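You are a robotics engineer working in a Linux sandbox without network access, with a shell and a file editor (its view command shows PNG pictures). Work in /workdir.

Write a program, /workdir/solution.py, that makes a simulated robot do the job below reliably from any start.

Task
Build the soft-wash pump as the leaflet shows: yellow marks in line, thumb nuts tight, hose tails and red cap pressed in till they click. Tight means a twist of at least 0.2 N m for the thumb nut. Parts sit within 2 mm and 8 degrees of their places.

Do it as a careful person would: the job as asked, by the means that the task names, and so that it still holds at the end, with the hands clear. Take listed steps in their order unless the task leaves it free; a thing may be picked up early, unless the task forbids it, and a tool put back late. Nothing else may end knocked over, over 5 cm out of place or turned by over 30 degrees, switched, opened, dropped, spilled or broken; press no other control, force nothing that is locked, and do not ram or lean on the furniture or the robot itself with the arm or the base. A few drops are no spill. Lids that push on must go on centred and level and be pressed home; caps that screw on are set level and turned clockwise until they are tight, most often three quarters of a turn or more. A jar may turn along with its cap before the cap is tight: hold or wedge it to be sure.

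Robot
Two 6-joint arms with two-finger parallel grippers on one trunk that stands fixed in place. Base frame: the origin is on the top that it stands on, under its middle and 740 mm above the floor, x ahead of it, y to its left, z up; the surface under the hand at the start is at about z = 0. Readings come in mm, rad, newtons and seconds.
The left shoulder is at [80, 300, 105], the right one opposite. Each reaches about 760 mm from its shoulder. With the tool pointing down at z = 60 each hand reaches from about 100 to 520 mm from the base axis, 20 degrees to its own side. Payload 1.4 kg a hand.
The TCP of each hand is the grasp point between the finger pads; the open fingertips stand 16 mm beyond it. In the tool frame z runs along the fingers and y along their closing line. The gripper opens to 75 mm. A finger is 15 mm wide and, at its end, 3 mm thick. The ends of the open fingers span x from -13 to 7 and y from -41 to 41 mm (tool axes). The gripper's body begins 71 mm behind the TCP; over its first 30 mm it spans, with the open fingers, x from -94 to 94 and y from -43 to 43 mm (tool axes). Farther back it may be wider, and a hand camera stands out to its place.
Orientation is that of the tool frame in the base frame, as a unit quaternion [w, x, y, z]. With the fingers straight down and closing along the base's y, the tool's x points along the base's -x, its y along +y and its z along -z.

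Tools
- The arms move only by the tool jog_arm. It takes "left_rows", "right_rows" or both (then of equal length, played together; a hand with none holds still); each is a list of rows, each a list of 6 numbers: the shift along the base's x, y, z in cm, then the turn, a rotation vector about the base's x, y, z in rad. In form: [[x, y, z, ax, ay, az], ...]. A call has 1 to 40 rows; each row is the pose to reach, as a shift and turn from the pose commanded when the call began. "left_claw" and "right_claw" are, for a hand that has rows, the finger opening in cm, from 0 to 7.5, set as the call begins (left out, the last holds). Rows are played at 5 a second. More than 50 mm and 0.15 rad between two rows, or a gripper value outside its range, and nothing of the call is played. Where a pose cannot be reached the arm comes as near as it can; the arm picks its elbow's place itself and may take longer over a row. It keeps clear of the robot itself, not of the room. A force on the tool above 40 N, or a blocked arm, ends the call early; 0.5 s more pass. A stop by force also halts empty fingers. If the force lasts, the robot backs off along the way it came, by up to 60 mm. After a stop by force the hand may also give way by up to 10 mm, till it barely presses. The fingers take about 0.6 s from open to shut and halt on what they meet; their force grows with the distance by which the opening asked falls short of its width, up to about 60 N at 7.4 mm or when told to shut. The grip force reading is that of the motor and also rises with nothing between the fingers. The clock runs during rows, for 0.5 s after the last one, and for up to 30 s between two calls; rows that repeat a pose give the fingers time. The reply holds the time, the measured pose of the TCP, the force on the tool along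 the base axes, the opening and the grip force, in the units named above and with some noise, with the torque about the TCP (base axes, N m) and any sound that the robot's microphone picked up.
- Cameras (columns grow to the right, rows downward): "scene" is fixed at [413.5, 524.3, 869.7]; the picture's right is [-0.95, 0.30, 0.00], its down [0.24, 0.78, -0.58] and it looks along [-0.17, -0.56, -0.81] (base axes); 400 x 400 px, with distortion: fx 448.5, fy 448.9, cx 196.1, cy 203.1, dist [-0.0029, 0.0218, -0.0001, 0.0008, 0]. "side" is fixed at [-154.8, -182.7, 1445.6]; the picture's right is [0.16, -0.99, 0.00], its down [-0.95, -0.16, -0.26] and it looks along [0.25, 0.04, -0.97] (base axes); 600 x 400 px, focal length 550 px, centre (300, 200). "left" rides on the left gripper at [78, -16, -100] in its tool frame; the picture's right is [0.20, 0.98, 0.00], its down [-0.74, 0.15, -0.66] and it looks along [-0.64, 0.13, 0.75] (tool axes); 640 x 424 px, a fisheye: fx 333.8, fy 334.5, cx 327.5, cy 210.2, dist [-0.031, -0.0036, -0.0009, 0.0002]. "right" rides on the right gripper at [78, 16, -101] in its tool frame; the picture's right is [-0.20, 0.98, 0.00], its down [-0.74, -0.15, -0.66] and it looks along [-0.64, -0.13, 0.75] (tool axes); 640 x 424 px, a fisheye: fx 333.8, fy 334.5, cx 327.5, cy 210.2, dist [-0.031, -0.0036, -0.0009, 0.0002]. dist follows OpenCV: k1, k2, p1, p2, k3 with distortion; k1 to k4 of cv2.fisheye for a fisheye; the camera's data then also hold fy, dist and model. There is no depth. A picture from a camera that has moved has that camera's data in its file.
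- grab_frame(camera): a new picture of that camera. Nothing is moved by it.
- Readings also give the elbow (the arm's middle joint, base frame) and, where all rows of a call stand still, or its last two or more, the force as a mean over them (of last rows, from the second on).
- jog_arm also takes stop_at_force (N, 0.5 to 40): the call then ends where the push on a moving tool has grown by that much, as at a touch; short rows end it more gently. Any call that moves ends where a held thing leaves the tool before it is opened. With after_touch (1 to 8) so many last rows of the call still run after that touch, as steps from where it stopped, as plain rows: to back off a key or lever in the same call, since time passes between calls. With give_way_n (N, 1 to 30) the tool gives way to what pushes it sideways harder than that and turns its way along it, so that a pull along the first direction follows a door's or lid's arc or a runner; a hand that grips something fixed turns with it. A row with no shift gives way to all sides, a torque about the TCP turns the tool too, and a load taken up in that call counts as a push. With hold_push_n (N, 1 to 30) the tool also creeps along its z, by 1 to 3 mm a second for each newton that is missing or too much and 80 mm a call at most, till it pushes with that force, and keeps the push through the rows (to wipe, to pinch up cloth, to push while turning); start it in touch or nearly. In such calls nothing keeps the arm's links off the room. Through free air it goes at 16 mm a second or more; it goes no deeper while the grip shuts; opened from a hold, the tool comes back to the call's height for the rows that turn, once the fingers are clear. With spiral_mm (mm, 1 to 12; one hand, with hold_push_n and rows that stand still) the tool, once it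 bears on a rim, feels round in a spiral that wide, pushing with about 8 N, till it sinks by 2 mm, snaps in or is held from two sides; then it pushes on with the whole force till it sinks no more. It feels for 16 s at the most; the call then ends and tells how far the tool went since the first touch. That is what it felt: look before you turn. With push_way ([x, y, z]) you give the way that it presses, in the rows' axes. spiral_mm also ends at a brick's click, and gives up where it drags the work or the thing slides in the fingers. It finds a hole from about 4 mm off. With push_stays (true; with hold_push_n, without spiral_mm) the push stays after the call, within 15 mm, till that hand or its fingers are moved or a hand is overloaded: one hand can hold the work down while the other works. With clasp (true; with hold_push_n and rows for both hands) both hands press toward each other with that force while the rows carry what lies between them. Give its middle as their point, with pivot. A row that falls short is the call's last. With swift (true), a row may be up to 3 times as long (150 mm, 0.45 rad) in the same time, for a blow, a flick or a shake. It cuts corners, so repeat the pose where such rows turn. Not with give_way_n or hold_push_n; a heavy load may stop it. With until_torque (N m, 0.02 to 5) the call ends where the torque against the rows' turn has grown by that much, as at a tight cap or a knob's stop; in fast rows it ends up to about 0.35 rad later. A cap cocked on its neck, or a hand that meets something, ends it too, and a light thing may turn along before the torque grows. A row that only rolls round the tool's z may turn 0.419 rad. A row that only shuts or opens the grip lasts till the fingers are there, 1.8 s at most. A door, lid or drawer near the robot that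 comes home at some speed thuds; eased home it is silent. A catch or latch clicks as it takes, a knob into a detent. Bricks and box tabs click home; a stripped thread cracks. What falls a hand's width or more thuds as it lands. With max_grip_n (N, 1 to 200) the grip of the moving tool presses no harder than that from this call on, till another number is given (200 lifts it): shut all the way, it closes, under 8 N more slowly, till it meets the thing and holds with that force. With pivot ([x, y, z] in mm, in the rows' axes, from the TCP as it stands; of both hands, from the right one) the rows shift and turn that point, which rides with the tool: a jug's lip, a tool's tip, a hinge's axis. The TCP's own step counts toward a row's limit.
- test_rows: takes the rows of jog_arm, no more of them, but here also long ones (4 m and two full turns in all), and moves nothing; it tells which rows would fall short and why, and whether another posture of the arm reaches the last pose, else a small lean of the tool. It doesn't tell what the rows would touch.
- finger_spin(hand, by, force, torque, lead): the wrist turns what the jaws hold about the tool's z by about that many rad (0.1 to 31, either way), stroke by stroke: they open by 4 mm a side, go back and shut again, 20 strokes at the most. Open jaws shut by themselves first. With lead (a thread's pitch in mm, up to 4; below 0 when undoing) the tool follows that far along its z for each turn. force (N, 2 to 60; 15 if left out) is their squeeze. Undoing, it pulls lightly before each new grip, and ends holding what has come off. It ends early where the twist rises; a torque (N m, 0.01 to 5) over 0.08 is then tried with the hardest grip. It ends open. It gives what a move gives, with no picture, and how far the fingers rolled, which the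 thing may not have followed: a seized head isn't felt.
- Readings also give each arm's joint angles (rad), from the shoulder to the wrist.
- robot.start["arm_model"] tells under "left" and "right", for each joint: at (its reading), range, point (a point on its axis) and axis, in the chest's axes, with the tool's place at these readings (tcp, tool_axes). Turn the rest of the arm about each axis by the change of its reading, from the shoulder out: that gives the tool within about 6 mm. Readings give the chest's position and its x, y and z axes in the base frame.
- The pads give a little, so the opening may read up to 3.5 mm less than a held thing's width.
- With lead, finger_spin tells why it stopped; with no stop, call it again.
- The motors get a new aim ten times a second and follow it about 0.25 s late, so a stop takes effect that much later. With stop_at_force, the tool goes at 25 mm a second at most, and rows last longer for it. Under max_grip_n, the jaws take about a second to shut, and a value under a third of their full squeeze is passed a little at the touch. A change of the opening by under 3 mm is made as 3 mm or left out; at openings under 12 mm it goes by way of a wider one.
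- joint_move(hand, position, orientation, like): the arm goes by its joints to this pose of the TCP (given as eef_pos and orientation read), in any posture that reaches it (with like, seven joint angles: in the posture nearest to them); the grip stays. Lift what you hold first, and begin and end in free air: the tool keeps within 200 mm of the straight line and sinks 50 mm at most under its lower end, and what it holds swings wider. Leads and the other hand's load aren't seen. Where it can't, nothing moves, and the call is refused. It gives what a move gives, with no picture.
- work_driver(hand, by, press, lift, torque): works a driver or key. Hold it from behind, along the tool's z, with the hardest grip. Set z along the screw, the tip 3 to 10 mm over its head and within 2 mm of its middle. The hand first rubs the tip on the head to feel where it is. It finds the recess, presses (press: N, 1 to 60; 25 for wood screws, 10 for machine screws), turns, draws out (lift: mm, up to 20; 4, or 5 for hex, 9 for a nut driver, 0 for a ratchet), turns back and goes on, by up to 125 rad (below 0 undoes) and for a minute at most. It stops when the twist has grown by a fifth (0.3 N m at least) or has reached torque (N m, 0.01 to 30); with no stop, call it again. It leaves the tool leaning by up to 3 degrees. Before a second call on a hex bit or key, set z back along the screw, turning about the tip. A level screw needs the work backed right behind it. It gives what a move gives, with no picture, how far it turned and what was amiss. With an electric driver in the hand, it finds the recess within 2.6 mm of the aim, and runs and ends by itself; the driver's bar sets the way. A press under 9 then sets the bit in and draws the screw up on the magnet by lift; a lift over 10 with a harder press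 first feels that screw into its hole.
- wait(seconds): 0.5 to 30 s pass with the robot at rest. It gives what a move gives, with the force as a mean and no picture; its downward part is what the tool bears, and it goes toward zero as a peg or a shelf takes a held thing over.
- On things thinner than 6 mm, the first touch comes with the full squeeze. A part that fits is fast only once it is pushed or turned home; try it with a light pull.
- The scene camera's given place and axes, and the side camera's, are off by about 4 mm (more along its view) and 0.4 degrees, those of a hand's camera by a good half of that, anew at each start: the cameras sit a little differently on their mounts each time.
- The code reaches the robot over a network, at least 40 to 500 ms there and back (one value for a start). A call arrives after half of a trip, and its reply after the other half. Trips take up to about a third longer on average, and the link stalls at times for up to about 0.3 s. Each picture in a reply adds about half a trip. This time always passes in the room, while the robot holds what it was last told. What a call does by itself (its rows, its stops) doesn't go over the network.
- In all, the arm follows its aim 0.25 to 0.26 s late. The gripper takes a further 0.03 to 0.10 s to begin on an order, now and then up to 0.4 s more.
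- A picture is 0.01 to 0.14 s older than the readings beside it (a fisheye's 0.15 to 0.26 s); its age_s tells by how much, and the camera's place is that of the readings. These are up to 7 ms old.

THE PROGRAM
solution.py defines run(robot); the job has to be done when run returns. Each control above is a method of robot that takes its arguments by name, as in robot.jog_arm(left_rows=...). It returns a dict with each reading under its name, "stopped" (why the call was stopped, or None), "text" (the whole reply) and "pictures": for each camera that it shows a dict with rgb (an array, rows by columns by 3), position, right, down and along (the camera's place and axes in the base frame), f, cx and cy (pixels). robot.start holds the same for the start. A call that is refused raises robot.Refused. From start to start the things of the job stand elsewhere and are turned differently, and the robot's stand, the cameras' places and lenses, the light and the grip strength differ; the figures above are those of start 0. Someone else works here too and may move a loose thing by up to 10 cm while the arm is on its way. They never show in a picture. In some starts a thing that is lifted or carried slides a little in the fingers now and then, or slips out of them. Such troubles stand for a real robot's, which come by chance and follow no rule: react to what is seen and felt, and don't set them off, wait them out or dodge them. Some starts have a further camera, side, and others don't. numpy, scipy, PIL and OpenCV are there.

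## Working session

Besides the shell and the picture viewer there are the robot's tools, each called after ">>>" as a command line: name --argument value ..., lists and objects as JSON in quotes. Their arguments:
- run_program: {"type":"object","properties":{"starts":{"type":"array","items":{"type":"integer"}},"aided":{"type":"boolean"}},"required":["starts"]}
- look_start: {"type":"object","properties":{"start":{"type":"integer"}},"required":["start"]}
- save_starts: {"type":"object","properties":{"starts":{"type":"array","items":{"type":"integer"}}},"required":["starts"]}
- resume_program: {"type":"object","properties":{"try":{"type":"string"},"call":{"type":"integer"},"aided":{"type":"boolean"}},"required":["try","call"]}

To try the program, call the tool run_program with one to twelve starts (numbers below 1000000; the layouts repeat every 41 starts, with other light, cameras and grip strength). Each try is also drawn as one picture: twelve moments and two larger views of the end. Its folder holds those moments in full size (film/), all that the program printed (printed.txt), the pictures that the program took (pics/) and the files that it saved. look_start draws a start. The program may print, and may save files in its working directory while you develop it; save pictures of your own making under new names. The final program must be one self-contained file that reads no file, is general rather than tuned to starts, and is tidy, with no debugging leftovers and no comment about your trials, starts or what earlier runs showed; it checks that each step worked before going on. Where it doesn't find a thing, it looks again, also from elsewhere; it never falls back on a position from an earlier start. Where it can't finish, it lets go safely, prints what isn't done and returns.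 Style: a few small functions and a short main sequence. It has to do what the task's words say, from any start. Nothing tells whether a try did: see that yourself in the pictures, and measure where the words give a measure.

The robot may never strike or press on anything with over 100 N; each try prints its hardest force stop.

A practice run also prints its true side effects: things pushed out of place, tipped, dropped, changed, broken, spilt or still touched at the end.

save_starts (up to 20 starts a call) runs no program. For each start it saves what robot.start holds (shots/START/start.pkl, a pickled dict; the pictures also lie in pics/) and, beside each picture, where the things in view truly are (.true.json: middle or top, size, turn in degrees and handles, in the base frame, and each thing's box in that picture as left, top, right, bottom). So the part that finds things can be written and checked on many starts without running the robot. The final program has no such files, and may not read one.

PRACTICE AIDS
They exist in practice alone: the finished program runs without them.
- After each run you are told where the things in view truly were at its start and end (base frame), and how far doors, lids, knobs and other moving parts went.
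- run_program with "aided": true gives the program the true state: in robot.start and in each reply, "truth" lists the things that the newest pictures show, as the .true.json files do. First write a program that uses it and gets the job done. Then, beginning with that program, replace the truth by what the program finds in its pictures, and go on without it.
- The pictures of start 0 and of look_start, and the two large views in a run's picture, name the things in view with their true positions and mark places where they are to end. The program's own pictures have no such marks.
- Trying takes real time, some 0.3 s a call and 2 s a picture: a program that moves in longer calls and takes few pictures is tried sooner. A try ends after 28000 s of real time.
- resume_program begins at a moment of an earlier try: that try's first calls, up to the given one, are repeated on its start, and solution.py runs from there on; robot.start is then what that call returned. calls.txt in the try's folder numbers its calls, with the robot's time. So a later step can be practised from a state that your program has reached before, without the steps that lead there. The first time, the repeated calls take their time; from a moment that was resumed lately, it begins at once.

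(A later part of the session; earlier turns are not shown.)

View /workdir/v/a.png

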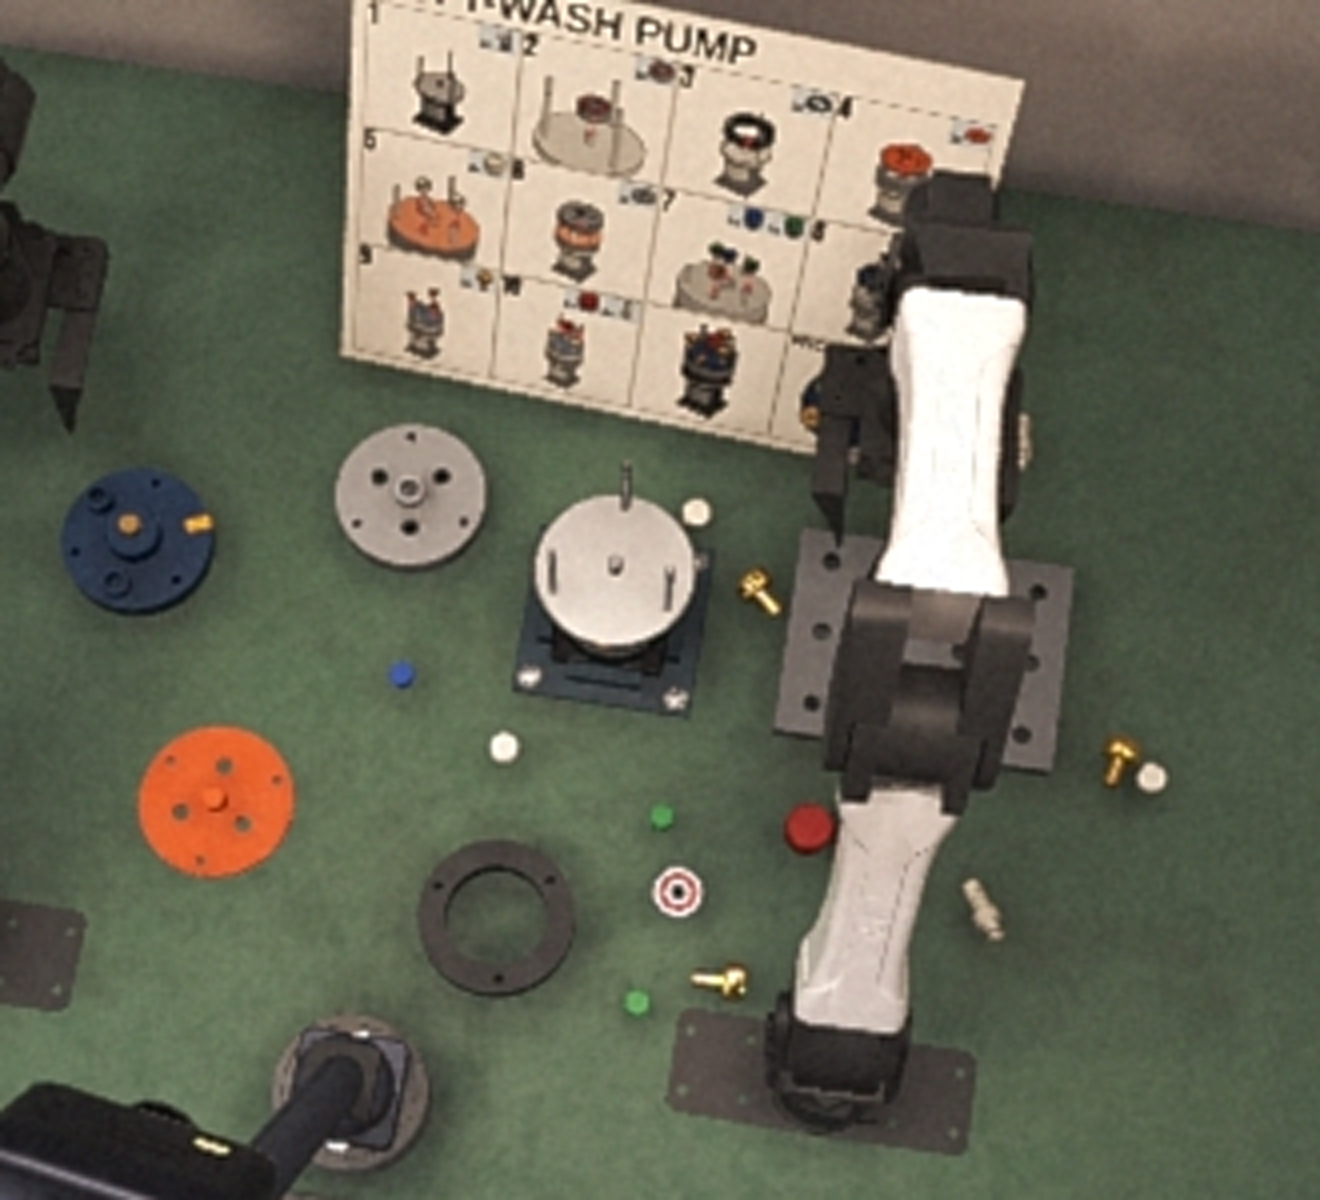

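View /workdir/v/b.png

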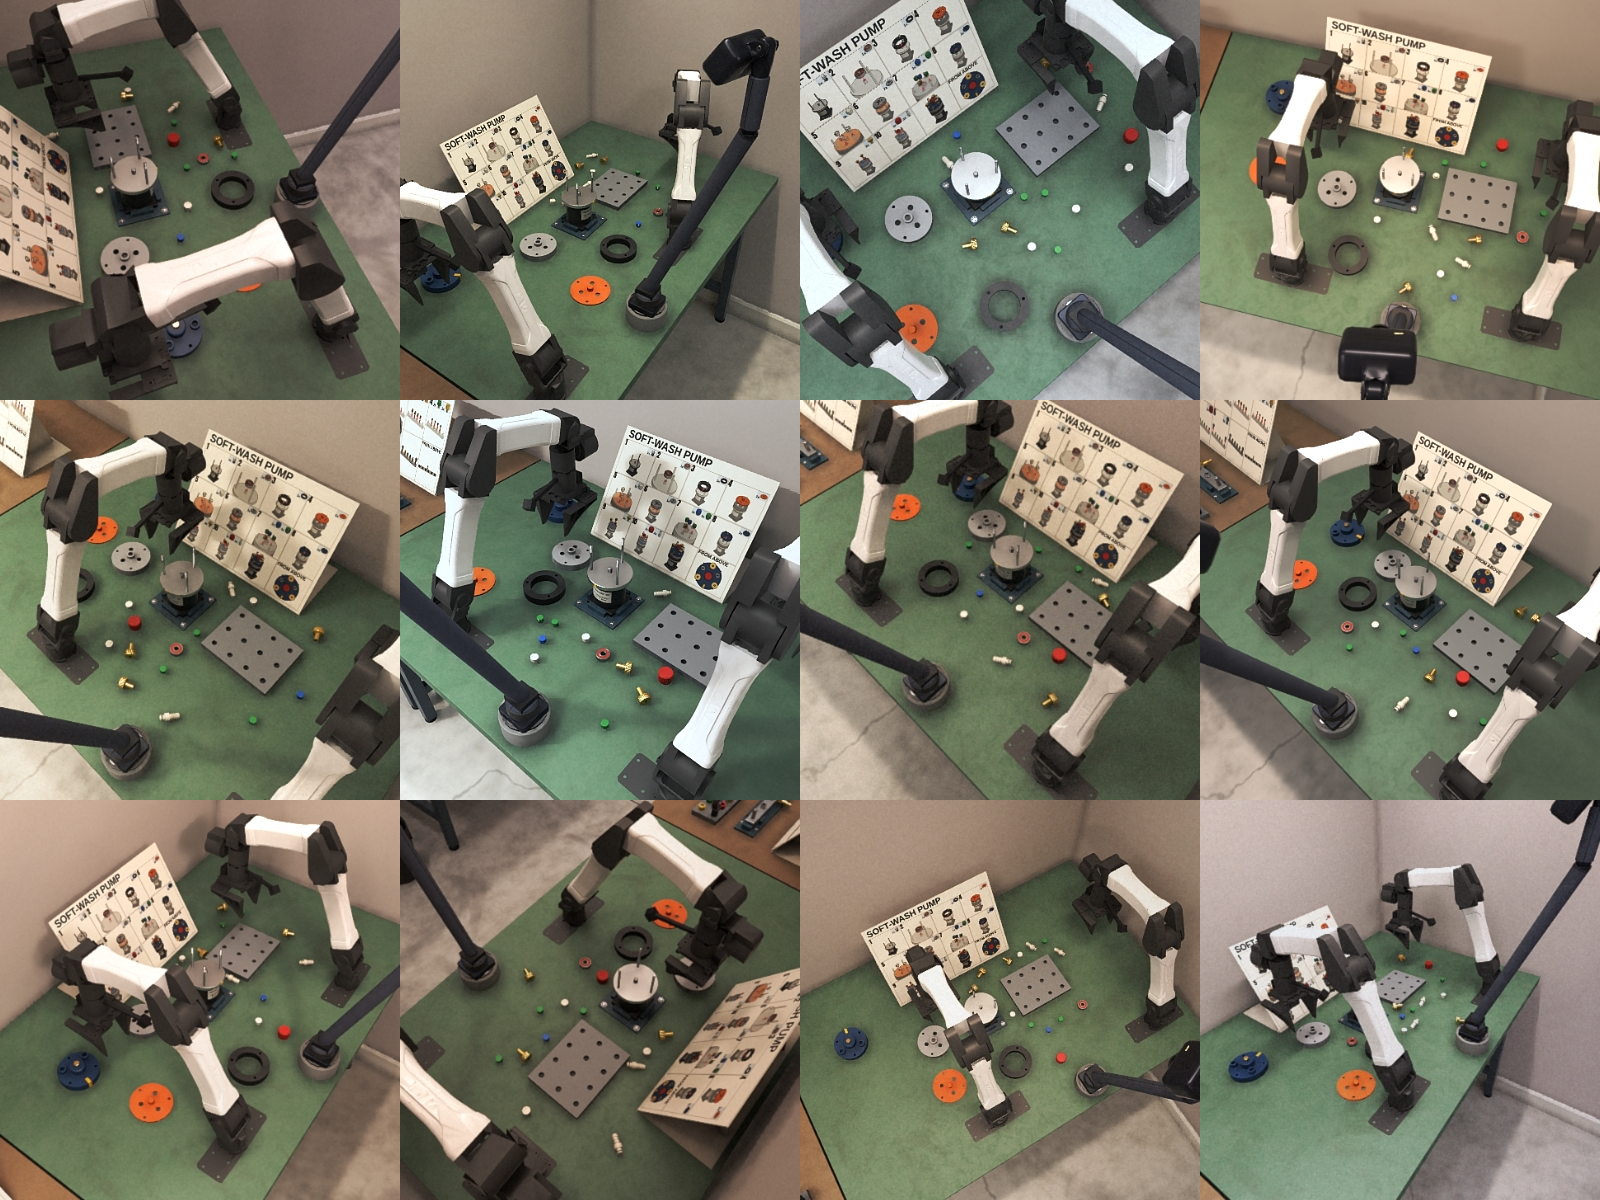

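```bash
cd /workdir; cat > truth.py <<'E'
import json,glob
def things(i):
    out=[]
    for f in sorted(glob.glob(f'/workdir/shots/{i}/pics/*.true.json')):
        for t in json.load(open(f))['things']:
            if not any(o['name']==t['name'] and o.get('centre')==t.get('centre') for o in out): out.append(t)
    return out
E
python3 -c "
from truth import *
import collections
for i in range(6):
    print('--',i)
    for t in sorted(things(i),key=lambda t:t['name']): print({k:v for k,v in t.items() if k!='box'})
"
```

```text
-- 0
{'name': 'cam bearing', 'centre': [169.0, -188.0, 6.0], 'size': [32.0, 32.0, 12.0], 'yaw': 81.0, 'tilt': 0, 'foot_top_z': [0.0, 12.0]}
{'name': 'diaphragm piston', 'centre': [439.0, -160.0, 8.0], 'size': [18.0, 18.0, 16.0], 'yaw': -177.0, 'tilt': 0, 'foot_top_z': [0.0, 16.0]}
{'name': 'diaphragm piston', 'centre': [249.0, -56.0, 8.0], 'size': [18.0, 18.0, 16.0], 'yaw': -21.0, 'tilt': 0, 'foot_top_z': [0.0, 16.0]}
{'name': 'diaphragm piston', 'centre': [297.0, -492.0, 8.0], 'size': [18.0, 18.0, 16.0], 'yaw': 52.0, 'tilt': 0, 'foot_top_z': [0.0, 16.0]}
{'name': 'diaphragm plate', 'centre': [184.0, 131.0, 8.0], 'size': [102.0, 104.0, 16.0], 'yaw': -32.0, 'tilt': 0, 'foot_top_z': [0.0, 16.0]}
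{'name': 'drive housing', 'centre': [132.0, -71.0, 10.0], 'size': [102.0, 104.0, 20.0], 'yaw': -18.0, 'tilt': 0, 'foot_top_z': [0.0, 20.0]}
{'name': 'hose tail', 'centre': [530.0, -379.0, 8.0], 'size': [17.0, 17.0, 42.0], 'yaw': 0.0, 'tilt': 98, 'foot_top_z': [-3.0, 20.0]}
{'name': 'inlet valve', 'centre': [90.0, -172.0, 8.0], 'size': [16.0, 16.0, 16.0], 'yaw': -23.0, 'tilt': 0, 'foot_top_z': [0.0, 16.0]}
{'name': 'inlet valve', 'centre': [205.0, -330.0, 8.0], 'size': [16.0, 16.0, 16.0], 'yaw': 149.0, 'tilt': 0, 'foot_top_z': [0.0, 16.0]}
{'name': 'inlet valve', 'centre': [218.0, -169.0, 8.0], 'size': [16.0, 16.0, 16.0], 'yaw': 17.0, 'tilt': 0, 'foot_top_z': [0.0, 16.0]}
{'name': 'outlet valve', 'centre': [290.0, 22.0, 8.0], 'size': [16.0, 16.0, 16.0], 'yaw': 2.0, 'tilt': 0, 'foot_top_z': [0.0, 16.0]}
{'name': 'pump cover', 'centre': [357.0, 222.0, 22.0], 'size': [102.0, 104.0, 44.0], 'yaw': 23.0, 'tilt': 0, 'foot_top_z': [0.0, 44.0]}
{'name': 'thumb nut', 'centre': [385.0, -214.0, 13.0], 'size': [26.0, 26.0, 32.0], 'yaw': -133.0, 'tilt': 90, 'foot_top_z': [0.0, 26.0]}
{'name': 'thumb nut', 'centre': [114.0, -223.0, 13.0], 'size': [26.0, 26.0, 32.0], 'yaw': 93.0, 'tilt': 90, 'foot_top_z': [0.0, 26.0]}
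{'name': 'thumb nut', 'centre': [303.0, -468.0, 13.0], 'size': [26.0, 26.0, 32.0], 'yaw': -104.0, 'tilt': 90, 'foot_top_z': [-5.0, 31.0]}
{'name': 'valve plate', 'centre': [419.0, 39.0, 15.0], 'size': [102.0, 104.0, 30.0], 'yaw': -80.0, 'tilt': 0, 'foot_top_z': [0.0, 30.0]}
-- 1
{'name': 'cam bearing', 'centre': [179.0, -392.0, 6.0], 'size': [32.0, 32.0, 12.0], 'yaw': 105.0, 'tilt': 0, 'foot_top_z': [0.0, 12.0]}
{'name': 'diaphragm piston', 'centre': [445.0, -261.0, 8.0], 'size': [18.0, 18.0, 16.0], 'yaw': -123.0, 'tilt': 0, 'foot_top_z': [0.0, 16.0]}
{'name': 'diaphragm piston', 'centre': [484.0, -247.0, 8.0], 'size': [18.0, 18.0, 16.0], 'yaw': -161.0, 'tilt': 0, 'foot_top_z': [0.0, 16.0]}
{'name': 'diaphragm piston', 'centre': [481.0, -471.0, 8.0], 'size': [18.0, 18.0, 16.0], 'yaw': 136.0, 'tilt': 0, 'foot_top_z': [0.0, 16.0]}
{'name': 'diaphragm plate', 'centre': [162.0, 4.0, 8.0], 'size': [102.0, 104.0, 16.0], 'yaw': 24.0, 'tilt': 0, 'foot_top_z': [0.0, 16.0]}
{'name': 'drive housing', 'centre': [186.0, -170.0, 10.0], 'size': [102.0, 104.0, 20.0], 'yaw': 59.0, 'tilt': 0, 'foot_top_z': [0.0, 20.0]}
{'name': 'hose tail', 'centre': [549.0, -566.0, 8.0], 'size': [17.0, 17.0, 42.0], 'yaw': 41.0, 'tilt': 98, 'foot_top_z': [-3.0, 20.0]}
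{'name': 'inlet valve', 'centre': [247.0, -514.0, 8.0], 'size': [16.0, 16.0, 16.0], 'yaw': 147.0, 'tilt': 0, 'foot_top_z': [0.0, 16.0]}
{'name': 'inlet valve', 'centre': [348.0, -555.0, 8.0], 'size': [16.0, 16.0, 16.0], 'yaw': 116.0, 'tilt': 0, 'foot_top_z': [0.0, 16.0]}
{'name': 'inlet valve', 'centre': [483.0, -303.0, 8.0], 'size': [16.0, 16.0, 16.0], 'yaw': -160.0, 'tilt': 0, 'foot_top_z': [0.0, 16.0]}
{'name': 'outlet valve', 'centre': [197.0, -301.0, 8.0], 'size': [16.0, 16.0, 16.0], 'yaw': -145.0, 'tilt': 0, 'foot_top_z': [0.0, 16.0]}
{'name': 'pump cover', 'centre': [513.0, 192.0, 22.0], 'size': [102.0, 104.0, 44.0], 'yaw': -58.0, 'tilt': 0, 'foot_top_z': [0.0, 44.0]}
{'name': 'thumb nut', 'centre': [541.0, -476.0, 13.0], 'size': [26.0, 26.0, 32.0], 'yaw': -109.0, 'tilt': 90, 'foot_top_z': [0.0, 26.0]}
{'name': 'thumb nut', 'centre': [105.0, -449.0, 13.0], 'size': [26.0, 26.0, 32.0], 'yaw': 34.0, 'tilt': 90, 'foot_top_z': [0.0, 26.0]}
{'name': 'thumb nut', 'centre': [491.0, -562.0, 13.0], 'size': [26.0, 26.0, 32.0], 'yaw': -87.0, 'tilt': 90, 'foot_top_z': [0.0, 26.0]}
{'name': 'valve plate', 'centre': [378.0, -47.0, 15.0], 'size': [102.0, 104.0, 30.0], 'yaw': -85.0, 'tilt': 0, 'foot_top_z': [0.0, 30.0]}
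-- 2
{'name': 'cam bearing', 'centre': [422.0, -403.0, 6.0], 'size': [32.0, 32.0, 12.0], 'yaw': 145.0, 'tilt': 0, 'foot_top_z': [0.0, 12.0]}
{'name': 'diaphragm piston', 'centre': [175.0, -310.0, 8.0], 'size': [18.0, 18.0, 16.0], 'yaw': 103.0, 'tilt': 0, 'foot_top_z': [0.0, 16.0]}
{'name': 'diaphragm piston', 'centre': [176.0, -23.0, 8.0], 'size': [18.0, 18.0, 16.0], 'yaw': -99.0, 'tilt': 0, 'foot_top_z': [0.0, 16.0]}
{'name': 'diaphragm piston', 'centre': [179.0, -153.0, 8.0], 'size': [18.0, 18.0, 16.0], 'yaw': 41.0, 'tilt': 0, 'foot_top_z': [0.0, 16.0]}
{'name': 'diaphragm plate', 'centre': [200.0, 284.0, 8.0], 'size': [102.0, 104.0, 16.0], 'yaw': -1.0, 'tilt': 0, 'foot_top_z': [0.0, 16.0]}
{'name': 'drive housing', 'centre': [115.0, 104.0, 10.0], 'size': [102.0, 104.0, 20.0], 'yaw': -78.0, 'tilt': 0, 'foot_top_z': [0.0, 20.0]}
{'name': 'hose tail', 'centre': [441.0, -1.0, 8.0], 'size': [17.0, 17.0, 42.0], 'yaw': 4.0, 'tilt': 98, 'foot_top_z': [-3.0, 20.0]}
{'name': 'inlet valve', 'centre': [250.0, -124.0, 8.0], 'size': [16.0, 16.0, 16.0], 'yaw': -9.0, 'tilt': 0, 'foot_top_z': [0.0, 16.0]}
{'name': 'inlet valve', 'centre': [135.0, -62.0, 8.0], 'size': [16.0, 16.0, 16.0], 'yaw': 176.0, 'tilt': 0, 'foot_top_z': [0.0, 16.0]}
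{'name': 'inlet valve', 'centre': [273.0, -82.0, 8.0], 'size': [16.0, 16.0, 16.0], 'yaw': -128.0, 'tilt': 0, 'foot_top_z': [0.0, 16.0]}
{'name': 'outlet valve', 'centre': [484.0, -56.0, 8.0], 'size': [16.0, 16.0, 16.0], 'yaw': -59.0, 'tilt': 0, 'foot_top_z': [0.0, 16.0]}
{'name': 'pump cover', 'centre': [482.0, 331.0, 22.0], 'size': [102.0, 104.0, 44.0], 'yaw': -15.0, 'tilt': 0, 'foot_top_z': [0.0, 44.0]}
{'name': 'thumb nut', 'centre': [264.0, 80.0, 13.0], 'size': [26.0, 26.0, 32.0], 'yaw': 63.0, 'tilt': 90, 'foot_top_z': [0.0, 26.0]}
{'name': 'thumb nut', 'centre': [237.0, -10.0, 13.0], 'size': [26.0, 26.0, 32.0], 'yaw': -153.0, 'tilt': 90, 'foot_top_z': [0.0, 26.0]}
{'name': 'thumb nut', 'centre': [487.0, -326.0, 13.0], 'size': [26.0, 26.0, 32.0], 'yaw': 133.0, 'tilt': 90, 'foot_top_z': [0.0, 26.0]}
{'name': 'valve plate', 'centre': [394.0, 148.0, 15.0], 'size': [102.0, 104.0, 30.0], 'yaw': -77.0, 'tilt': 0, 'foot_top_z': [0.0, 30.0]}
-- 3
{'name': 'cam bearing', 'centre': [292.0, -264.0, 6.0], 'size': [32.0, 32.0, 12.0], 'yaw': 74.0, 'tilt': 0, 'foot_top_z': [0.0, 12.0]}
{'name': 'diaphragm piston', 'centre': [410.0, -6.0, 8.0], 'size': [18.0, 18.0, 16.0], 'yaw': -125.0, 'tilt': 180, 'foot_top_z': [0.0, 16.0]}
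{'name': 'diaphragm piston', 'centre': [145.0, -73.0, 8.0], 'size': [18.0, 18.0, 16.0], 'yaw': -31.0, 'tilt': 0, 'foot_top_z': [0.0, 16.0]}
{'name': 'diaphragm piston', 'centre': [249.0, 121.0, 8.0], 'size': [18.0, 18.0, 16.0], 'yaw': 163.0, 'tilt': 0, 'foot_top_z': [0.0, 16.0]}
{'name': 'diaphragm plate', 'centre': [322.0, 451.0, 8.0], 'size': [102.0, 104.0, 16.0], 'yaw': 81.0, 'tilt': 0, 'foot_top_z': [0.0, 16.0]}
{'name': 'drive housing', 'centre': [138.0, 172.0, 10.0], 'size': [102.0, 104.0, 20.0], 'yaw': -17.0, 'tilt': 0, 'foot_top_z': [0.0, 20.0]}
{'name': 'hose tail', 'centre': [250.0, -32.0, 8.0], 'size': [17.0, 17.0, 42.0], 'yaw': -145.0, 'tilt': 98, 'foot_top_z': [-3.0, 20.0]}
{'name': 'inlet valve', 'centre': [472.0, -126.0, 8.0], 'size': [16.0, 16.0, 16.0], 'yaw': -131.0, 'tilt': 0, 'foot_top_z': [0.0, 16.0]}
{'name': 'inlet valve', 'centre': [370.0, -308.0, 8.0], 'size': [16.0, 16.0, 16.0], 'yaw': -7.0, 'tilt': 0, 'foot_top_z': [0.0, 16.0]}
{'name': 'inlet valve', 'centre': [452.0, -21.0, 8.0], 'size': [16.0, 16.0, 16.0], 'yaw': -102.0, 'tilt': 0, 'foot_top_z': [0.0, 16.0]}
{'name': 'outlet valve', 'centre': [93.0, -119.0, 8.0], 'size': [16.0, 16.0, 16.0], 'yaw': -86.0, 'tilt': 0, 'foot_top_z': [0.0, 16.0]}
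{'name': 'pump cover', 'centre': [546.0, 473.0, 22.0], 'size': [102.0, 104.0, 44.0], 'yaw': 35.0, 'tilt': 0, 'foot_top_z': [0.0, 44.0]}
{'name': 'thumb nut', 'centre': [254.0, -141.0, 13.0], 'size': [26.0, 26.0, 32.0], 'yaw': 107.0, 'tilt': 90, 'foot_top_z': [0.0, 26.0]}
{'name': 'thumb nut', 'centre': [455.0, 79.0, 13.0], 'size': [26.0, 26.0, 32.0], 'yaw': -14.0, 'tilt': 90, 'foot_top_z': [0.0, 26.0]}
{'name': 'thumb nut', 'centre': [85.0, 8.0, 13.0], 'size': [26.0, 26.0, 32.0], 'yaw': 137.0, 'tilt': 90, 'foot_top_z': [0.0, 26.0]}
{'name': 'valve plate', 'centre': [308.0, 248.0, 15.0], 'size': [102.0, 104.0, 30.0], 'yaw': 100.0, 'tilt': 0, 'foot_top_z': [0.0, 30.0]}
-- 4
{'name': 'cam bearing', 'centre': [243.0, 98.0, 6.0], 'size': [32.0, 32.0, 12.0], 'yaw': -16.0, 'tilt': 0, 'foot_top_z': [0.0, 12.0]}
{'name': 'diaphragm piston', 'centre': [472.0, 50.0, 8.0], 'size': [18.0, 18.0, 16.0], 'yaw': -144.0, 'tilt': 0, 'foot_top_z': [0.0, 16.0]}
{'name': 'diaphragm piston', 'centre': [143.0, 223.0, 8.0], 'size': [18.0, 18.0, 16.0], 'yaw': 22.0, 'tilt': 0, 'foot_top_z': [0.0, 16.0]}
{'name': 'diaphragm piston', 'centre': [252.0, 272.0, 8.0], 'size': [18.0, 18.0, 16.0], 'yaw': 180.0, 'tilt': 0, 'foot_top_z': [0.0, 16.0]}
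{'name': 'diaphragm plate', 'centre': [375.0, 534.0, 8.0], 'size': [102.0, 104.0, 16.0], 'yaw': 111.0, 'tilt': 0, 'foot_top_z': [0.0, 16.0]}
{'name': 'drive housing', 'centre': [197.0, 423.0, 10.0], 'size': [102.0, 104.0, 20.0], 'yaw': 74.0, 'tilt': 0, 'foot_top_z': [0.0, 20.0]}
{'name': 'hose tail', 'centre': [465.0, 116.0, 8.0], 'size': [17.0, 17.0, 42.0], 'yaw': -128.0, 'tilt': 98, 'foot_top_z': [-3.0, 20.0]}
{'name': 'inlet valve', 'centre': [306.0, 92.0, 8.0], 'size': [16.0, 16.0, 16.0], 'yaw': 155.0, 'tilt': 0, 'foot_top_z': [0.0, 16.0]}
{'name': 'inlet valve', 'centre': [228.0, -142.0, 8.0], 'size': [16.0, 16.0, 16.0], 'yaw': 132.0, 'tilt': 0, 'foot_top_z': [0.0, 16.0]}
{'name': 'inlet valve', 'centre': [183.0, 83.0, 8.0], 'size': [16.0, 16.0, 16.0], 'yaw': 35.0, 'tilt': 0, 'foot_top_z': [0.0, 16.0]}
{'name': 'outlet valve', 'centre': [343.0, -183.0, 8.0], 'size': [16.0, 16.0, 16.0], 'yaw': -44.0, 'tilt': 0, 'foot_top_z': [0.0, 16.0]}
{'name': 'pump cover', 'centre': [601.0, 462.0, 22.0], 'size': [102.0, 104.0, 44.0], 'yaw': 92.0, 'tilt': 0, 'foot_top_z': [0.0, 44.0]}
{'name': 'thumb nut', 'centre': [497.0, -125.0, 13.0], 'size': [26.0, 26.0, 32.0], 'yaw': -162.0, 'tilt': 90, 'foot_top_z': [0.0, 26.0]}
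{'name': 'thumb nut', 'centre': [166.0, 173.0, 13.0], 'size': [26.0, 26.0, 32.0], 'yaw': 41.0, 'tilt': 90, 'foot_top_z': [0.0, 26.0]}
{'name': 'thumb nut', 'centre': [102.0, 115.0, 13.0], 'size': [26.0, 26.0, 32.0], 'yaw': -70.0, 'tilt': 90, 'foot_top_z': [0.0, 26.0]}
{'name': 'valve plate', 'centre': [360.0, 381.0, 15.0], 'size': [102.0, 104.0, 30.0], 'yaw': -103.0, 'tilt': 0, 'foot_top_z': [0.0, 30.0]}
-- 5
{'name': 'cam bearing', 'centre': [221.0, -8.0, 6.0], 'size': [32.0, 32.0, 12.0], 'yaw': 92.0, 'tilt': 0, 'foot_top_z': [0.0, 12.0]}
{'name': 'diaphragm piston', 'centre': [116.0, 96.0, 8.0], 'size': [18.0, 18.0, 16.0], 'yaw': -68.0, 'tilt': 0, 'foot_top_z': [0.0, 16.0]}
{'name': 'diaphragm piston', 'centre': [505.0, -186.0, 8.0], 'size': [18.0, 18.0, 16.0], 'yaw': -31.0, 'tilt': 0, 'foot_top_z': [0.0, 16.0]}
{'name': 'diaphragm piston', 'centre': [230.0, 50.0, 8.0], 'size': [18.0, 18.0, 16.0], 'yaw': 29.0, 'tilt': 0, 'foot_top_z': [0.0, 16.0]}
{'name': 'diaphragm plate', 'centre': [190.0, 390.0, 8.0], 'size': [102.0, 104.0, 16.0], 'yaw': 172.0, 'tilt': 0, 'foot_top_z': [0.0, 16.0]}
{'name': 'drive housing', 'centre': [285.0, 235.0, 10.0], 'size': [102.0, 104.0, 20.0], 'yaw': -90.0, 'tilt': 0, 'foot_top_z': [0.0, 20.0]}
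{'name': 'hose tail', 'centre': [257.0, -263.0, 8.0], 'size': [17.0, 17.0, 42.0], 'yaw': 86.0, 'tilt': 98, 'foot_top_z': [-3.0, 20.0]}
{'name': 'inlet valve', 'centre': [204.0, 168.0, 8.0], 'size': [16.0, 16.0, 16.0], 'yaw': -78.0, 'tilt': 0, 'foot_top_z': [0.0, 16.0]}
{'name': 'inlet valve', 'centre': [217.0, 133.0, 8.0], 'size': [16.0, 16.0, 16.0], 'yaw': -156.0, 'tilt': 0, 'foot_top_z': [0.0, 16.0]}
{'name': 'inlet valve', 'centre': [93.0, -119.0, 8.0], 'size': [16.0, 16.0, 16.0], 'yaw': -111.0, 'tilt': 0, 'foot_top_z': [0.0, 16.0]}
{'name': 'outlet valve', 'centre': [164.0, 120.0, 8.0], 'size': [16.0, 16.0, 16.0], 'yaw': 6.0, 'tilt': 0, 'foot_top_z': [0.0, 16.0]}
{'name': 'pump cover', 'centre': [551.0, 428.0, 22.0], 'size': [102.0, 104.0, 44.0], 'yaw': -147.0, 'tilt': 0, 'foot_top_z': [0.0, 44.0]}
{'name': 'thumb nut', 'centre': [221.0, -66.0, 13.0], 'size': [26.0, 26.0, 32.0], 'yaw': 113.0, 'tilt': 90, 'foot_top_z': [0.0, 26.0]}
{'name': 'thumb nut', 'centre': [466.0, -254.0, 13.0], 'size': [26.0, 26.0, 32.0], 'yaw': 108.0, 'tilt': 90, 'foot_top_z': [0.0, 26.0]}
{'name': 'thumb nut', 'centre': [190.0, -136.0, 13.0], 'size': [26.0, 26.0, 32.0], 'yaw': 61.0, 'tilt': 90, 'foot_top_z': [0.0, 26.0]}
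{'name': 'valve plate', 'centre': [419.0, 266.0, 15.0], 'size': [102.0, 104.0, 30.0], 'yaw': 111.0, 'tilt': 0, 'foot_top_z': [0.0, 30.0]}
```

>>> look_start --start 3

```text
time_s: 0.0
left_eef_pos: [396.4, 294.4, 115.1]
left_orientation: [-0.01, -0.001, 1.0, -0.004]
left_wrist_force: [-0.2, -0.1, -0.4]
left_moment: [0.01, 0.0, -0.01]
left_finger_gap: 75.1
left_gripper_force: 0.0
left_joint angles: [0.01, 0.443, 0.0, 1.325, 1.393, 1.56, 0.012]
left_elbow: [192.8, 299.0, 344.1]
right_eef_pos: [396.7, -295.0, 121.7]
right_orientation: [-0.012, 0.0, 1.0, 0.004]
right_wrist_force: [-0.3, -0.7, -0.6]
right_moment: [0.01, 0.0, 0.02]
right_finger_gap: 75.1
right_gripper_force: 0.0
right_joint angles: [0.009, 0.452, 0.0, 1.286, 1.428, 1.562, 0.009]
right_elbow: [195.1, -299.1, 342.9]
chest position: [0.2, -0.1, 105.1]
chest axes: [[1.0, 0.0, 0.0], [0.0, 1.0, 0.0], [0.0, 0.0, 1.0]]
pictures: runs/003_start3/pics/000_scene.png, runs/003_start3/pics/000_right.png, runs/003_start3/pics/000_left.png, runs/003_start3/pics/000_side.png
```

```bash
cd /workdir; python3 -c "
from truth import *
import collections, numpy as np
c=collections.defaultdict(list)
for i in range(40):
    for t in things(i): c[t['name']].append(t)
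for n,l in c.items():
    P=np.array([t['centre'] for t in l if 'centre' in t])
    print(n,len(l),P.min(0),P.max(0),collections.Counter((t['tilt'],tuple(t['size'])) for t in l))
import matplotlib
"; python3 -c "import torch" ; python3 -c "import sklearn"; python3 -c "import mujoco"; pip list 2>/dev/null; which gcc g++ cc
```

```text
cam bearing 40 [  87. -403.    6.] [492. 368.   6.] Counter({(0, (32.0, 32.0, 12.0)): 40})
drive housing 40 [ 115. -170.   10.] [288. 580.  10.] Counter({(0, (102.0, 104.0, 20.0)): 40})
diaphragm plate 40 [113.   4.   8.] [377. 571.   8.] Counter({(0, (102.0, 104.0, 16.0)): 40})
diaphragm piston 119 [ 114. -492.    8.] [562. 401.   8.] Counter({(0, (18.0, 18.0, 16.0)): 117, (180, (18.0, 18.0, 16.0)): 2})
inlet valve 119 [  51. -555.    8.] [612. 278.   8.] Counter({(0, (16.0, 16.0, 16.0)): 117, (180, (16.0, 16.0, 16.0)): 1, (90, (16.0, 16.0, 16.0)): 1})
valve plate 40 [291. -47.  15.] [449. 381.  15.] Counter({(0, (102.0, 104.0, 30.0)): 40})
outlet valve 40 [  93. -337.    8.] [515. 208.   8.] Counter({(0, (16.0, 16.0, 16.0)): 40})
pump cover 40 [357. 192.  22.] [608. 589.  22.] Counter({(0, (102.0, 104.0, 44.0)): 40})
thumb nut 120 [   2. -562.   11.] [576. 243.  13.] Counter({(90, (26.0, 26.0, 32.0)): 119, (71, (26.0, 26.0, 32.0)): 1})
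hose tail 42 [ 124. -566.    8.] [549. 232.  25.] Counter({(98, (17.0, 17.0, 42.0)): 41, (0, (17.0, 17.0, 42.0)): 1})Traceback (most recent call last):
  File "<string>", line 10, in <module>
    import matplotlib
ModuleNotFoundError: No module named 'matplotlib'
Traceback (most recent call last):
  File "<string>", line 1, in <module>
    import torch
ModuleNotFoundError: No module named 'torch'
Traceback (most recent call last):
  File "<string>", line 1, in <module>
    import sklearn
ModuleNotFoundError: No module named 'sklearn'
which: no gcc in (/usr/local/sbin:/usr/local/bin:/usr/sbin:/usr/bin:/sbin:/bin)
which: no g++ in (/usr/local/sbin:/usr/local/bin:/usr/sbin:/usr/bin:/sbin:/bin)
which: no cc in (/usr/local/sbin:/usr/local/bin:/usr/sbin:/usr/bin:/sbin:/bin)
```

View /workdir/runs/003_start3/pics/000_side.png

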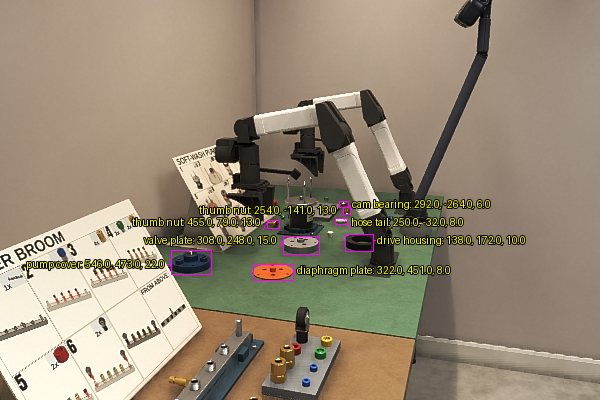

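```bash
cd /workdir; cat > solution.py <<'E'
import numpy as np, time, pickle
from scipy.spatial.transform import Rotation as Rot
def rq(q): return Rot.from_quat([q[1],q[2],q[3],q[0]]).as_matrix()
DOWN=np.diag([-1.,1,-1])
def Rz(a): return Rot.from_rotvec([0,0,a]).as_matrix()
def Ry(a): return Rot.from_rotvec([0,a,0]).as_matrix()
def run(robot):
    S={'r':robot.start}
    def move(h,p,R,claw=None):
        r=S['r']; p0=np.array(r[h+'_eef_pos']); R0=rq(r[h+'_orientation'])
        d=np.array(p)-p0; w=Rot.from_matrix(R@R0.T).as_rotvec()
        n=int(max(np.linalg.norm(d)/30,np.linalg.norm(w)/0.12))+1
        rows=[list(np.r_[d/10,w]*(i+1)/n) for i in range(n)]
        t=time.time()
        kw={h+'_rows':rows}
        if claw is not None: kw[h+'_claw']=claw
        r=robot.jog_arm(**kw); S['r']=r
        print('move',h,p,'took',round(time.time()-t,2),list(r.get('pictures',{})),r['text'])
    def shot(c):
        t=time.time(); r=robot.grab_frame(camera=c); print('shot',c,round(time.time()-t,2),list(r.keys()), r['text'])
        if 'truth' in r: print(r['truth'])
    print(dir(robot))
    move('left',[396,295,260],DOWN)
    move('right',[396,-295,260],DOWN)
    for y in (-230,-150,-70):
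        move('right',[470,y,200],Rz(-0.1)@Ry(-0.3)@DOWN)
        shot('right')
    move('right',[470,-70,260],Rz(-0.1)@Ry(-0.3)@DOWN)
    shot('right')
    move('right',[300,-70,220],DOWN)
    shot('right')
    move('right',[300,-295,260],DOWN)
    move('left',[470,20,200],Rz(-0.1)@Ry(-0.3)@DOWN)
    shot('left')
    move('left',[470,20,260],Rz(-0.1)@Ry(-0.3)@DOWN)
    shot('left')
    shot('scene'); shot('side')
E
```

```text
(no output)
```

>>> run_program --starts '[0]' --aided true

```text
start 0: the program ran to its end; ended at 14 s after 19 calls; force stops 0; side effects: none; picture: runs/004_start0/film.png
truly, at the start (base frame, mm): cam bearing middle [169.0, -188.0, 6.0], turned 81.0 degrees; drive housing middle [132.0, -71.0, 10.0], turned -18.0 degrees; diaphragm plate middle [184.0, 131.0, 8.0], turned -32.0 degrees; diaphragm piston middle [439.0, -160.0, 8.0], turned -177.0 degrees; inlet valve middle [90.0, -172.0, 8.0], turned -23.0 degrees; diaphragm piston middle [249.0, -56.0, 8.0], turned -21.0 degrees; inlet valve middle [205.0, -330.0, 8.0], turned 149.0 degrees; diaphragm piston middle [297.0, -492.0, 8.0], turned 52.0 degrees; inlet valve middle [218.0, -169.0, 8.0], turned 17.0 degrees; valve plate middle [419.0, 39.0, 15.0], turned -80.0 degrees; outlet valve middle [290.0, 22.0, 8.0], turned 2.0 degrees; pump cover middle [357.0, 222.0, 22.0], turned 23.0 degrees; thumb nut middle [385.0, -214.0, 13.0], turned -133.0 degrees; thumb nut middle [114.0, -223.0, 13.0], turned 93.0 degrees; thumb nut middle [303.0, -468.0, 13.0], turned -104.0 degrees; hose tail middle [530.0, -379.0, 8.0], turned 0.0 degrees
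truly, at the end (base frame, mm): cam bearing middle [169.0, -188.0, 6.0], turned 81.0 degrees; drive housing middle [132.0, -71.0, 10.0], turned -18.0 degrees; diaphragm plate middle [184.0, 131.0, 8.0], turned -32.0 degrees; diaphragm piston middle [439.0, -160.0, 8.0], turned -177.0 degrees; inlet valve middle [90.0, -172.0, 8.0], turned -23.0 degrees; diaphragm piston middle [249.0, -56.0, 8.0], turned -21.0 degrees; inlet valve middle [205.0, -330.0, 8.0], turned 149.0 degrees; diaphragm piston middle [297.0, -492.0, 8.0], turned 52.0 degrees; inlet valve middle [218.0, -169.0, 8.0], turned 17.0 degrees; valve plate middle [419.0, 39.0, 15.0], turned -80.0 degrees; outlet valve middle [290.0, 22.0, 8.0], turned 2.0 degrees; pump cover middle [357.0, 222.0, 22.0], turned 23.0 degrees; thumb nut middle [385.0, -214.0, 13.0], turned -133.0 degrees; thumb nut middle [114.0, -223.0, 13.0], turned 93.0 degrees; thumb nut middle [303.0, -468.0, 13.0], turned -104.0 degrees; hose tail middle [530.0, -379.0, 8.0], turned 0.0 degrees
size': [26.0, 26.0, 32.0], 'yaw': -104.0, 'tilt': 90, 'foot_top_z': [-5.0, 31.0]}, {'name': 'hose tail', 'centre': [530.0, -379.0, 8.0], 'size': [17.0, 17.0, 42.0], 'yaw': 0.0, 'tilt': 98, 'foot_top_z': [-3.0, 20.0]}]
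shot side 0.26 ['stopped', 'text', 'taken', 'truth', 'pictures'] taken
[{'name': 'cam bearing', 'centre': [169.0, -188.0, 6.0], 'size': [32.0, 32.0, 12.0], 'yaw': 81.0, 'tilt': 0, 'foot_top_z': [0.0, 12.0]}, {'name': 'drive housing', 'centre': [132.0, -71.0, 10.0], 'size': [102.0, 104.0, 20.0], 'yaw': -18.0, 'tilt': 0, 'foot_top_z': [0.0, 20.0]}, {'name': 'diaphragm plate', 'centre': [184.0, 131.0, 8.0], 'size': [102.0, 104.0, 16.0], 'yaw': -32.0, 'tilt': 0, 'foot_top_z': [0.0, 16.0]}, {'name': 'diaphragm piston', 'centre': [439.0, -160.0, 8.0], 'size': [18.0, 18.0, 16.0], 'yaw': -177.0, 'tilt': 0, 'foot_top_z': [0.0, 16.0]}, {'name': 'inlet valve', 'centre': [90.0, -172.0, 8.0], 'size': [16.0, 16.0, 16.0], 'yaw': -23.0, 'tilt': 0, 'foot_top_z': [0.0, 16.0]}, {'name': 'diaphragm piston', 'centre': [249.0, -56.0, 8.0], 'size': [18.0, 18.0, 16.0], 'yaw': -21.0, 'tilt': 0, 'foot_top_z': [0.0, 16.0]}, {'name': 'inlet valve', 'centre': [205.0, -330.0, 8.0], 'size': [16.0, 16.0, 16.0], 'yaw': 149.0, 'tilt': 0, 'foot_top_z': [0.0, 16.0]}, {'name': 'diaphragm piston', 'centre': [297.0, -492.0, 8.0], 'size': [18.0, 18.0, 16.0], 'yaw': 52.0, 'tilt': 0, 'foot_top_z': [0.0, 16.0]}, {'name': 'inlet valve', 'centre': [218.0, -169.0, 8.0], 'size': [16.0, 16.0, 16.0], 'yaw': 17.0, 'tilt': 0, 'foot_top_z': [0.0, 16.0]}, {'name': 'valve plate', 'centre': [419.0, 39.0, 15.0], 'size': [102.0, 104.0, 30.0], 'yaw': -80.0, 'tilt': 0, 'foot_top_z': [0.0, 30.0]}, {'name': 'outlet valve', 'centre': [290.0, 22.0, 8.0], 'size': [16.0, 16.0, 16.0], 'yaw': 2.0, 'tilt': 0, 'foot_top_z': [0.0, 16.0]}, {'name': 'pump cover', 'centre': [357.0, 222.0, 22.0], 'size': [102.0, 104.0, 44.0], 'yaw': 23.0, 'tilt': 0, 'foot_top_z': [0.0, 44.0]}, {'name': 'thumb nut', 'centre': [385.0, -214.0, 13.0], 'size': [26.0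, 26.0, 32.0], 'yaw': -133.0, 'tilt': 90, 'foot_top_z': [0.0, 26.0]}, {'name': 'thumb nut', 'centre': [114.0, -223.0, 13.0], 'size': [26.0, 26.0, 32.0], 'yaw': 93.0, 'tilt': 90, 'foot_top_z': [0.0, 26.0]}, {'name': 'thumb nut', 'centre': [303.0, -468.0, 13.0], 'size': [26.0, 26.0, 32.0], 'yaw': -104.0, 'tilt': 90, 'foot_top_z': [-5.0, 31.0]}, {'name': 'hose tail', 'centre': [530.0, -379.0, 8.0], 'size': [17.0, 17.0, 42.0], 'yaw': 0.0, 'tilt': 98, 'foot_top_z': [-3.0, 20.0]}]
```

```bash
cd /workdir; ls -R runs/004_start0; cat runs/004_start0/calls.txt; grep -v "^\[{" runs/004_start0/printed.txt | cut -c1-400 | head -120
```

```text
runs/004_start0:
calls.txt
film
film.png
pics
printed.txt
solution.py

runs/004_start0/film:
00_0s.png
01_0s.png
02_5s.png
03_5s.png
04_5s.png
05_10s.png
06_10s.png
07_13s.png
08_13s.png
09_13s.png
10_14s.png
11_14s.png

runs/004_start0/pics:
000_left.json
000_left.png
000_right.json
000_right.png
000_scene.json
000_scene.png
000_side.json
000_side.png
004_right.json
004_right.png
007_right.json
007_right.png
009_right.json
009_right.png
011_right.json
011_right.png
013_right.json
013_right.png
017_left.json
017_left.png
019_left.json
019_left.png
020_scene.json
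020_scene.png
021_side.json
021_side.png
1 1.1 s jog_arm
2 2.2 s jog_arm
3 3.7 s jog_arm
4 4.0 s grab_frame
5 5.0 s jog_arm
6 5.2 s grab_frame
7 6.3 s jog_arm
8 6.5 s grab_frame
9 7.5 s jog_arm
10 7.8 s grab_frame
11 8.8 s jog_arm
12 9.0 s grab_frame
13 10.1 s jog_arm
14 11.6 s jog_arm
15 11.8 s grab_frame
16 12.9 s jog_arm
17 13.1 s grab_frame
18 13.4 s grab_frame
19 13.8 s grab_frame
['Refused', '__class__', '__delattr__', '__dict__', '__dir__', '__doc__', '__eq__', '__firstlineno__', '__format__', '__ge__', '__getattr__', '__getattribute__', '__getstate__', '__gt__', '__hash__', '__init__', '__init_subclass__', '__le__', '__lt__', '__module__', '__ne__', '__new__', '__reduce__', '__reduce_ex__', '__repr__', '__setattr__', '__sizeof__', '__static_attributes__', '__str__', '__s
move left [396, 295, 260] took 0.24 [] time_s: 1.1
left_eef_pos: [394.6, 295.3, 148.4]
left_orientation: [-0.006, -0.001, 1.0, -0.004]
left_wrist_force: [-3.7, 0.3, -1.5]
left_moment: [-0.01, -0.05, -0.01]
left_finger_gap: 75.0
left_gripper_force: 0.1
left_joint angles: [0.009, 0.445, 0.0, 1.189, 1.522, 1.562, 0.01]
left_elbow: [193.1, 299.0, 343.0]
left hand out of reach, approached as far as the arm can: row 2 (row 2: joint 4 at its end (1 is at the shoulder); short by 24.0 mm and 0.0 rad)
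right_eef_pos: [398.8, -295.2, 123.2]
right_orientation: [-0.006, 0.002, 1.0, 0.004]
right_wrist_force: [-0.1, -0.5, 0.5]
right_moment: [0.02, 0.0, -0.02]
right_finger_gap: 75.0
right_gripper_force: 0.1
right_joint angles: [0.009, 0.447, 0.0, 1.285, 1.421, 1.562, 0.012]
right_elbow: [193.9, -298.9, 343.1]
left joints allow a turn about the tool's z of: [2.094, -2.094]
chest position: [-0.0, -0.1, 105.0]
chest axes: [[1.0, 0.0, 0.0], [0.0, 1.0, 0.0], [0.0, 0.0, 1.0]]
move right [396, -295, 260] took 0.23 [] time_s: 2.2
left_eef_pos: [394.6, 295.2, 148.6]
left_orientation: [-0.006, -0.001, 1.0, -0.004]
left_wrist_force: [-2.5, 0.2, -1.8]
left_moment: [-0.02, -0.03, 0.01]
left_finger_gap: 75.0
left_gripper_force: 0.1
left_joint angles: [0.009, 0.445, 0.0, 1.189, 1.522, 1.562, 0.01]
left_elbow: [193.1, 299.0, 343.0]
right_eef_pos: [402.1, -294.6, 151.1]
right_orientation: [0.01, 0.001, 1.0, 0.004]
right_wrist_force: [0.2, -0.5, -0.8]
right_moment: [0.03, -0.14, 0.04]
right_finger_gap: 75.0
right_gripper_force: 0.1
right_joint angles: [0.01, 0.447, 0.0, 1.168, 1.508, 1.562, 0.012]
right_elbow: [193.9, -298.9, 343.1]
right hand out of reach, approached as far as the arm can: row 2 (row 2: joint 4 at its end (1 is at the shoulder); short by 26.0 mm and 0.0 rad)
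right joints allow a turn about the tool's z of: [2.094, -2.094]
chest position: [-0.0, -0.1, 105.0]
chest axes: [[1.0, 0.0, 0.0], [0.0, 1.0, 0.0], [0.0, 0.0, 1.0]]
move right [470, -230, 200] took 0.3 [] time_s: 3.7
left_eef_pos: [394.6, 295.2, 148.7]
left_orientation: [-0.006, -0.001, 1.0, -0.004]
left_wrist_force: [-2.2, -1.0, -1.4]
left_moment: [0.0, -0.04, 0.0]
left_finger_gap: 75.0
left_gripper_force: 0.0
left_joint angles: [0.009, 0.443, 0.0, 1.189, 1.522, 1.562, 0.01]
left_elbow: [193.1, 299.0, 343.0]
right_eef_pos: [475.8, -230.5, 203.2]
right_orientation: [0.166, 0.049, 0.985, 0.002]
right_wrist_force: [-0.2, -2.2, -1.4]
right_moment: [0.09, -0.24, 0.12]
right_finger_gap: 75.0
right_gripper_force: 0.0
right_joint angles: [0.166, 0.56, 0.0, 0.771, 1.48, 1.637, 0.253]
right_elbow: [217.8, -273.9, 329.1]
right joints allow a turn about the tool's z of: [1.745, 0.0]
chest position: [-0.0, -0.1, 105.0]
chest axes: [[1.0, 0.0, 0.0], [0.0, 1.0, 0.0], [0.0, 0.0, 1.0]]
shot right 0.62 ['stopped', 'text', 'taken', 'truth', 'pictures'] taken
move right [470, -150, 200] took 0.2 [] time_s: 5.0
left_eef_pos: [394.7, 295.2, 148.8]
left_orientation: [-0.006, -0.001, 1.0, -0.004]
left_wrist_force: [-1.4, 0.0, -2.3]
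left_moment: [0.01, -0.03, 0.03]
left_finger_gap: 75.0
left_gripper_force: 0.1
left_joint angles: [0.009, 0.445, 0.0, 1.187, 1.522, 1.562, 0.01]
left_elbow: [193.1, 299.0, 343.0]
right_eef_pos: [476.1, -230.3, 203.2]
right_orientation: [0.167, 0.048, 0.985, 0.002]
right_wrist_force: [-4.0, -1.5, -3.1]
right_moment: [0.09, -0.26, 0.09]
right_finger_gap: 75.0
right_gripper_force: 0.1
right_joint angles: [0.166, 0.56, 0.0, 0.771, 1.48, 1.639, 0.253]
right_elbow: [218.1, -273.0, 329.0]
right hand out of reach, approached as far as the arm can: row 1 (row 1: joint 4 at its end (1 is at the shoulder); short by 28.0 mm and 0.017 rad)
right joints allow a turn about the tool's z of: [1.745, -2.443]
chest position: [-0.0, -0.1, 105.0]
chest axes: [[1.0, 0.0, 0.0], [0.0, 1.0, 0.0], [0.0, 0.0, 1.0]]
shot right 0.57 ['stopped', 'text', 'taken', 'truth', 'pictures'] taken
move right [470, -70, 200] took 0.21 [] time_s: 6.3
left_eef_pos: [394.7, 295.2, 148.8]
left_orientation: [-0.006, -0.001, 1.0, -0.004]
left_wrist_force: [-2.0, 0.6, -0.7]
left_moment: [0.04, -0.05, -0.05]
left_finger_gap: 75.0
left_gripper_force: 0.0
left_joint angles: [0.009, 0.445, 0.0, 1.187, 1.522, 1.562, 0.01]
left_elbow: [193.1, 299.0, 343.0]
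right_eef_pos: [474.2, -211.9, 201.7]
right_orientation: [0.167, 0.047, 0.985, 0.003]
right_wrist_force: [-5.5, -1.9, -4.7]
right_moment: [0.04, -0.3, 0.04]
right_finger_gap: 75.0
right_gripper_force: 0.1
right_joint angles: [0.209, 0.567, 0.0, 0.768, 1.48, 1.649, 0.293]
right_elbow: [218.0, -266.0, 328.1]
right hand out of reach, approached as far as the arm can: row 1 (row 1: joint 4 at its end (1 is at the shoulder); short by 9.0 mm and 0.0 rad)
right joints allow a turn about the tool's z of: [1.745, -2.443]
chest position: [-0.0, -0.1, 105.0]
chest axes: [[1.0, 0.0, 0.0], [0.0, 1.0, 0.0], [0.0, 0.0, 1.0]]
shot right 0.5 ['stopped', 'text', 'taken', 'truth', 'pictures'] taken
move right [470, -70, 260] took 0.21 [] time_s: 7.5
left_eef_pos: [394.8, 295.2, 148.9]
left_orientation: [-0.006, -0.001, 1.0, -0.004]
left_wrist_force: [-1.8, 0.1, -1.6]
left_moment: [0.01, -0.03, 0.02]
left_finger_gap: 75.0
left_gripper_force: 0.0
left_joint angles: [0.009, 0.445, 0.0, 1.187, 1.522, 1.562, 0.01]
left_elbow: [193.1, 299.0, 343.0]
right_eef_pos: [473.2, -204.9, 202.1]
right_orientation: [0.169, 0.048, 0.984, 0.003]
right_wrist_force: [-3.4, -1.0, -3.2]
```

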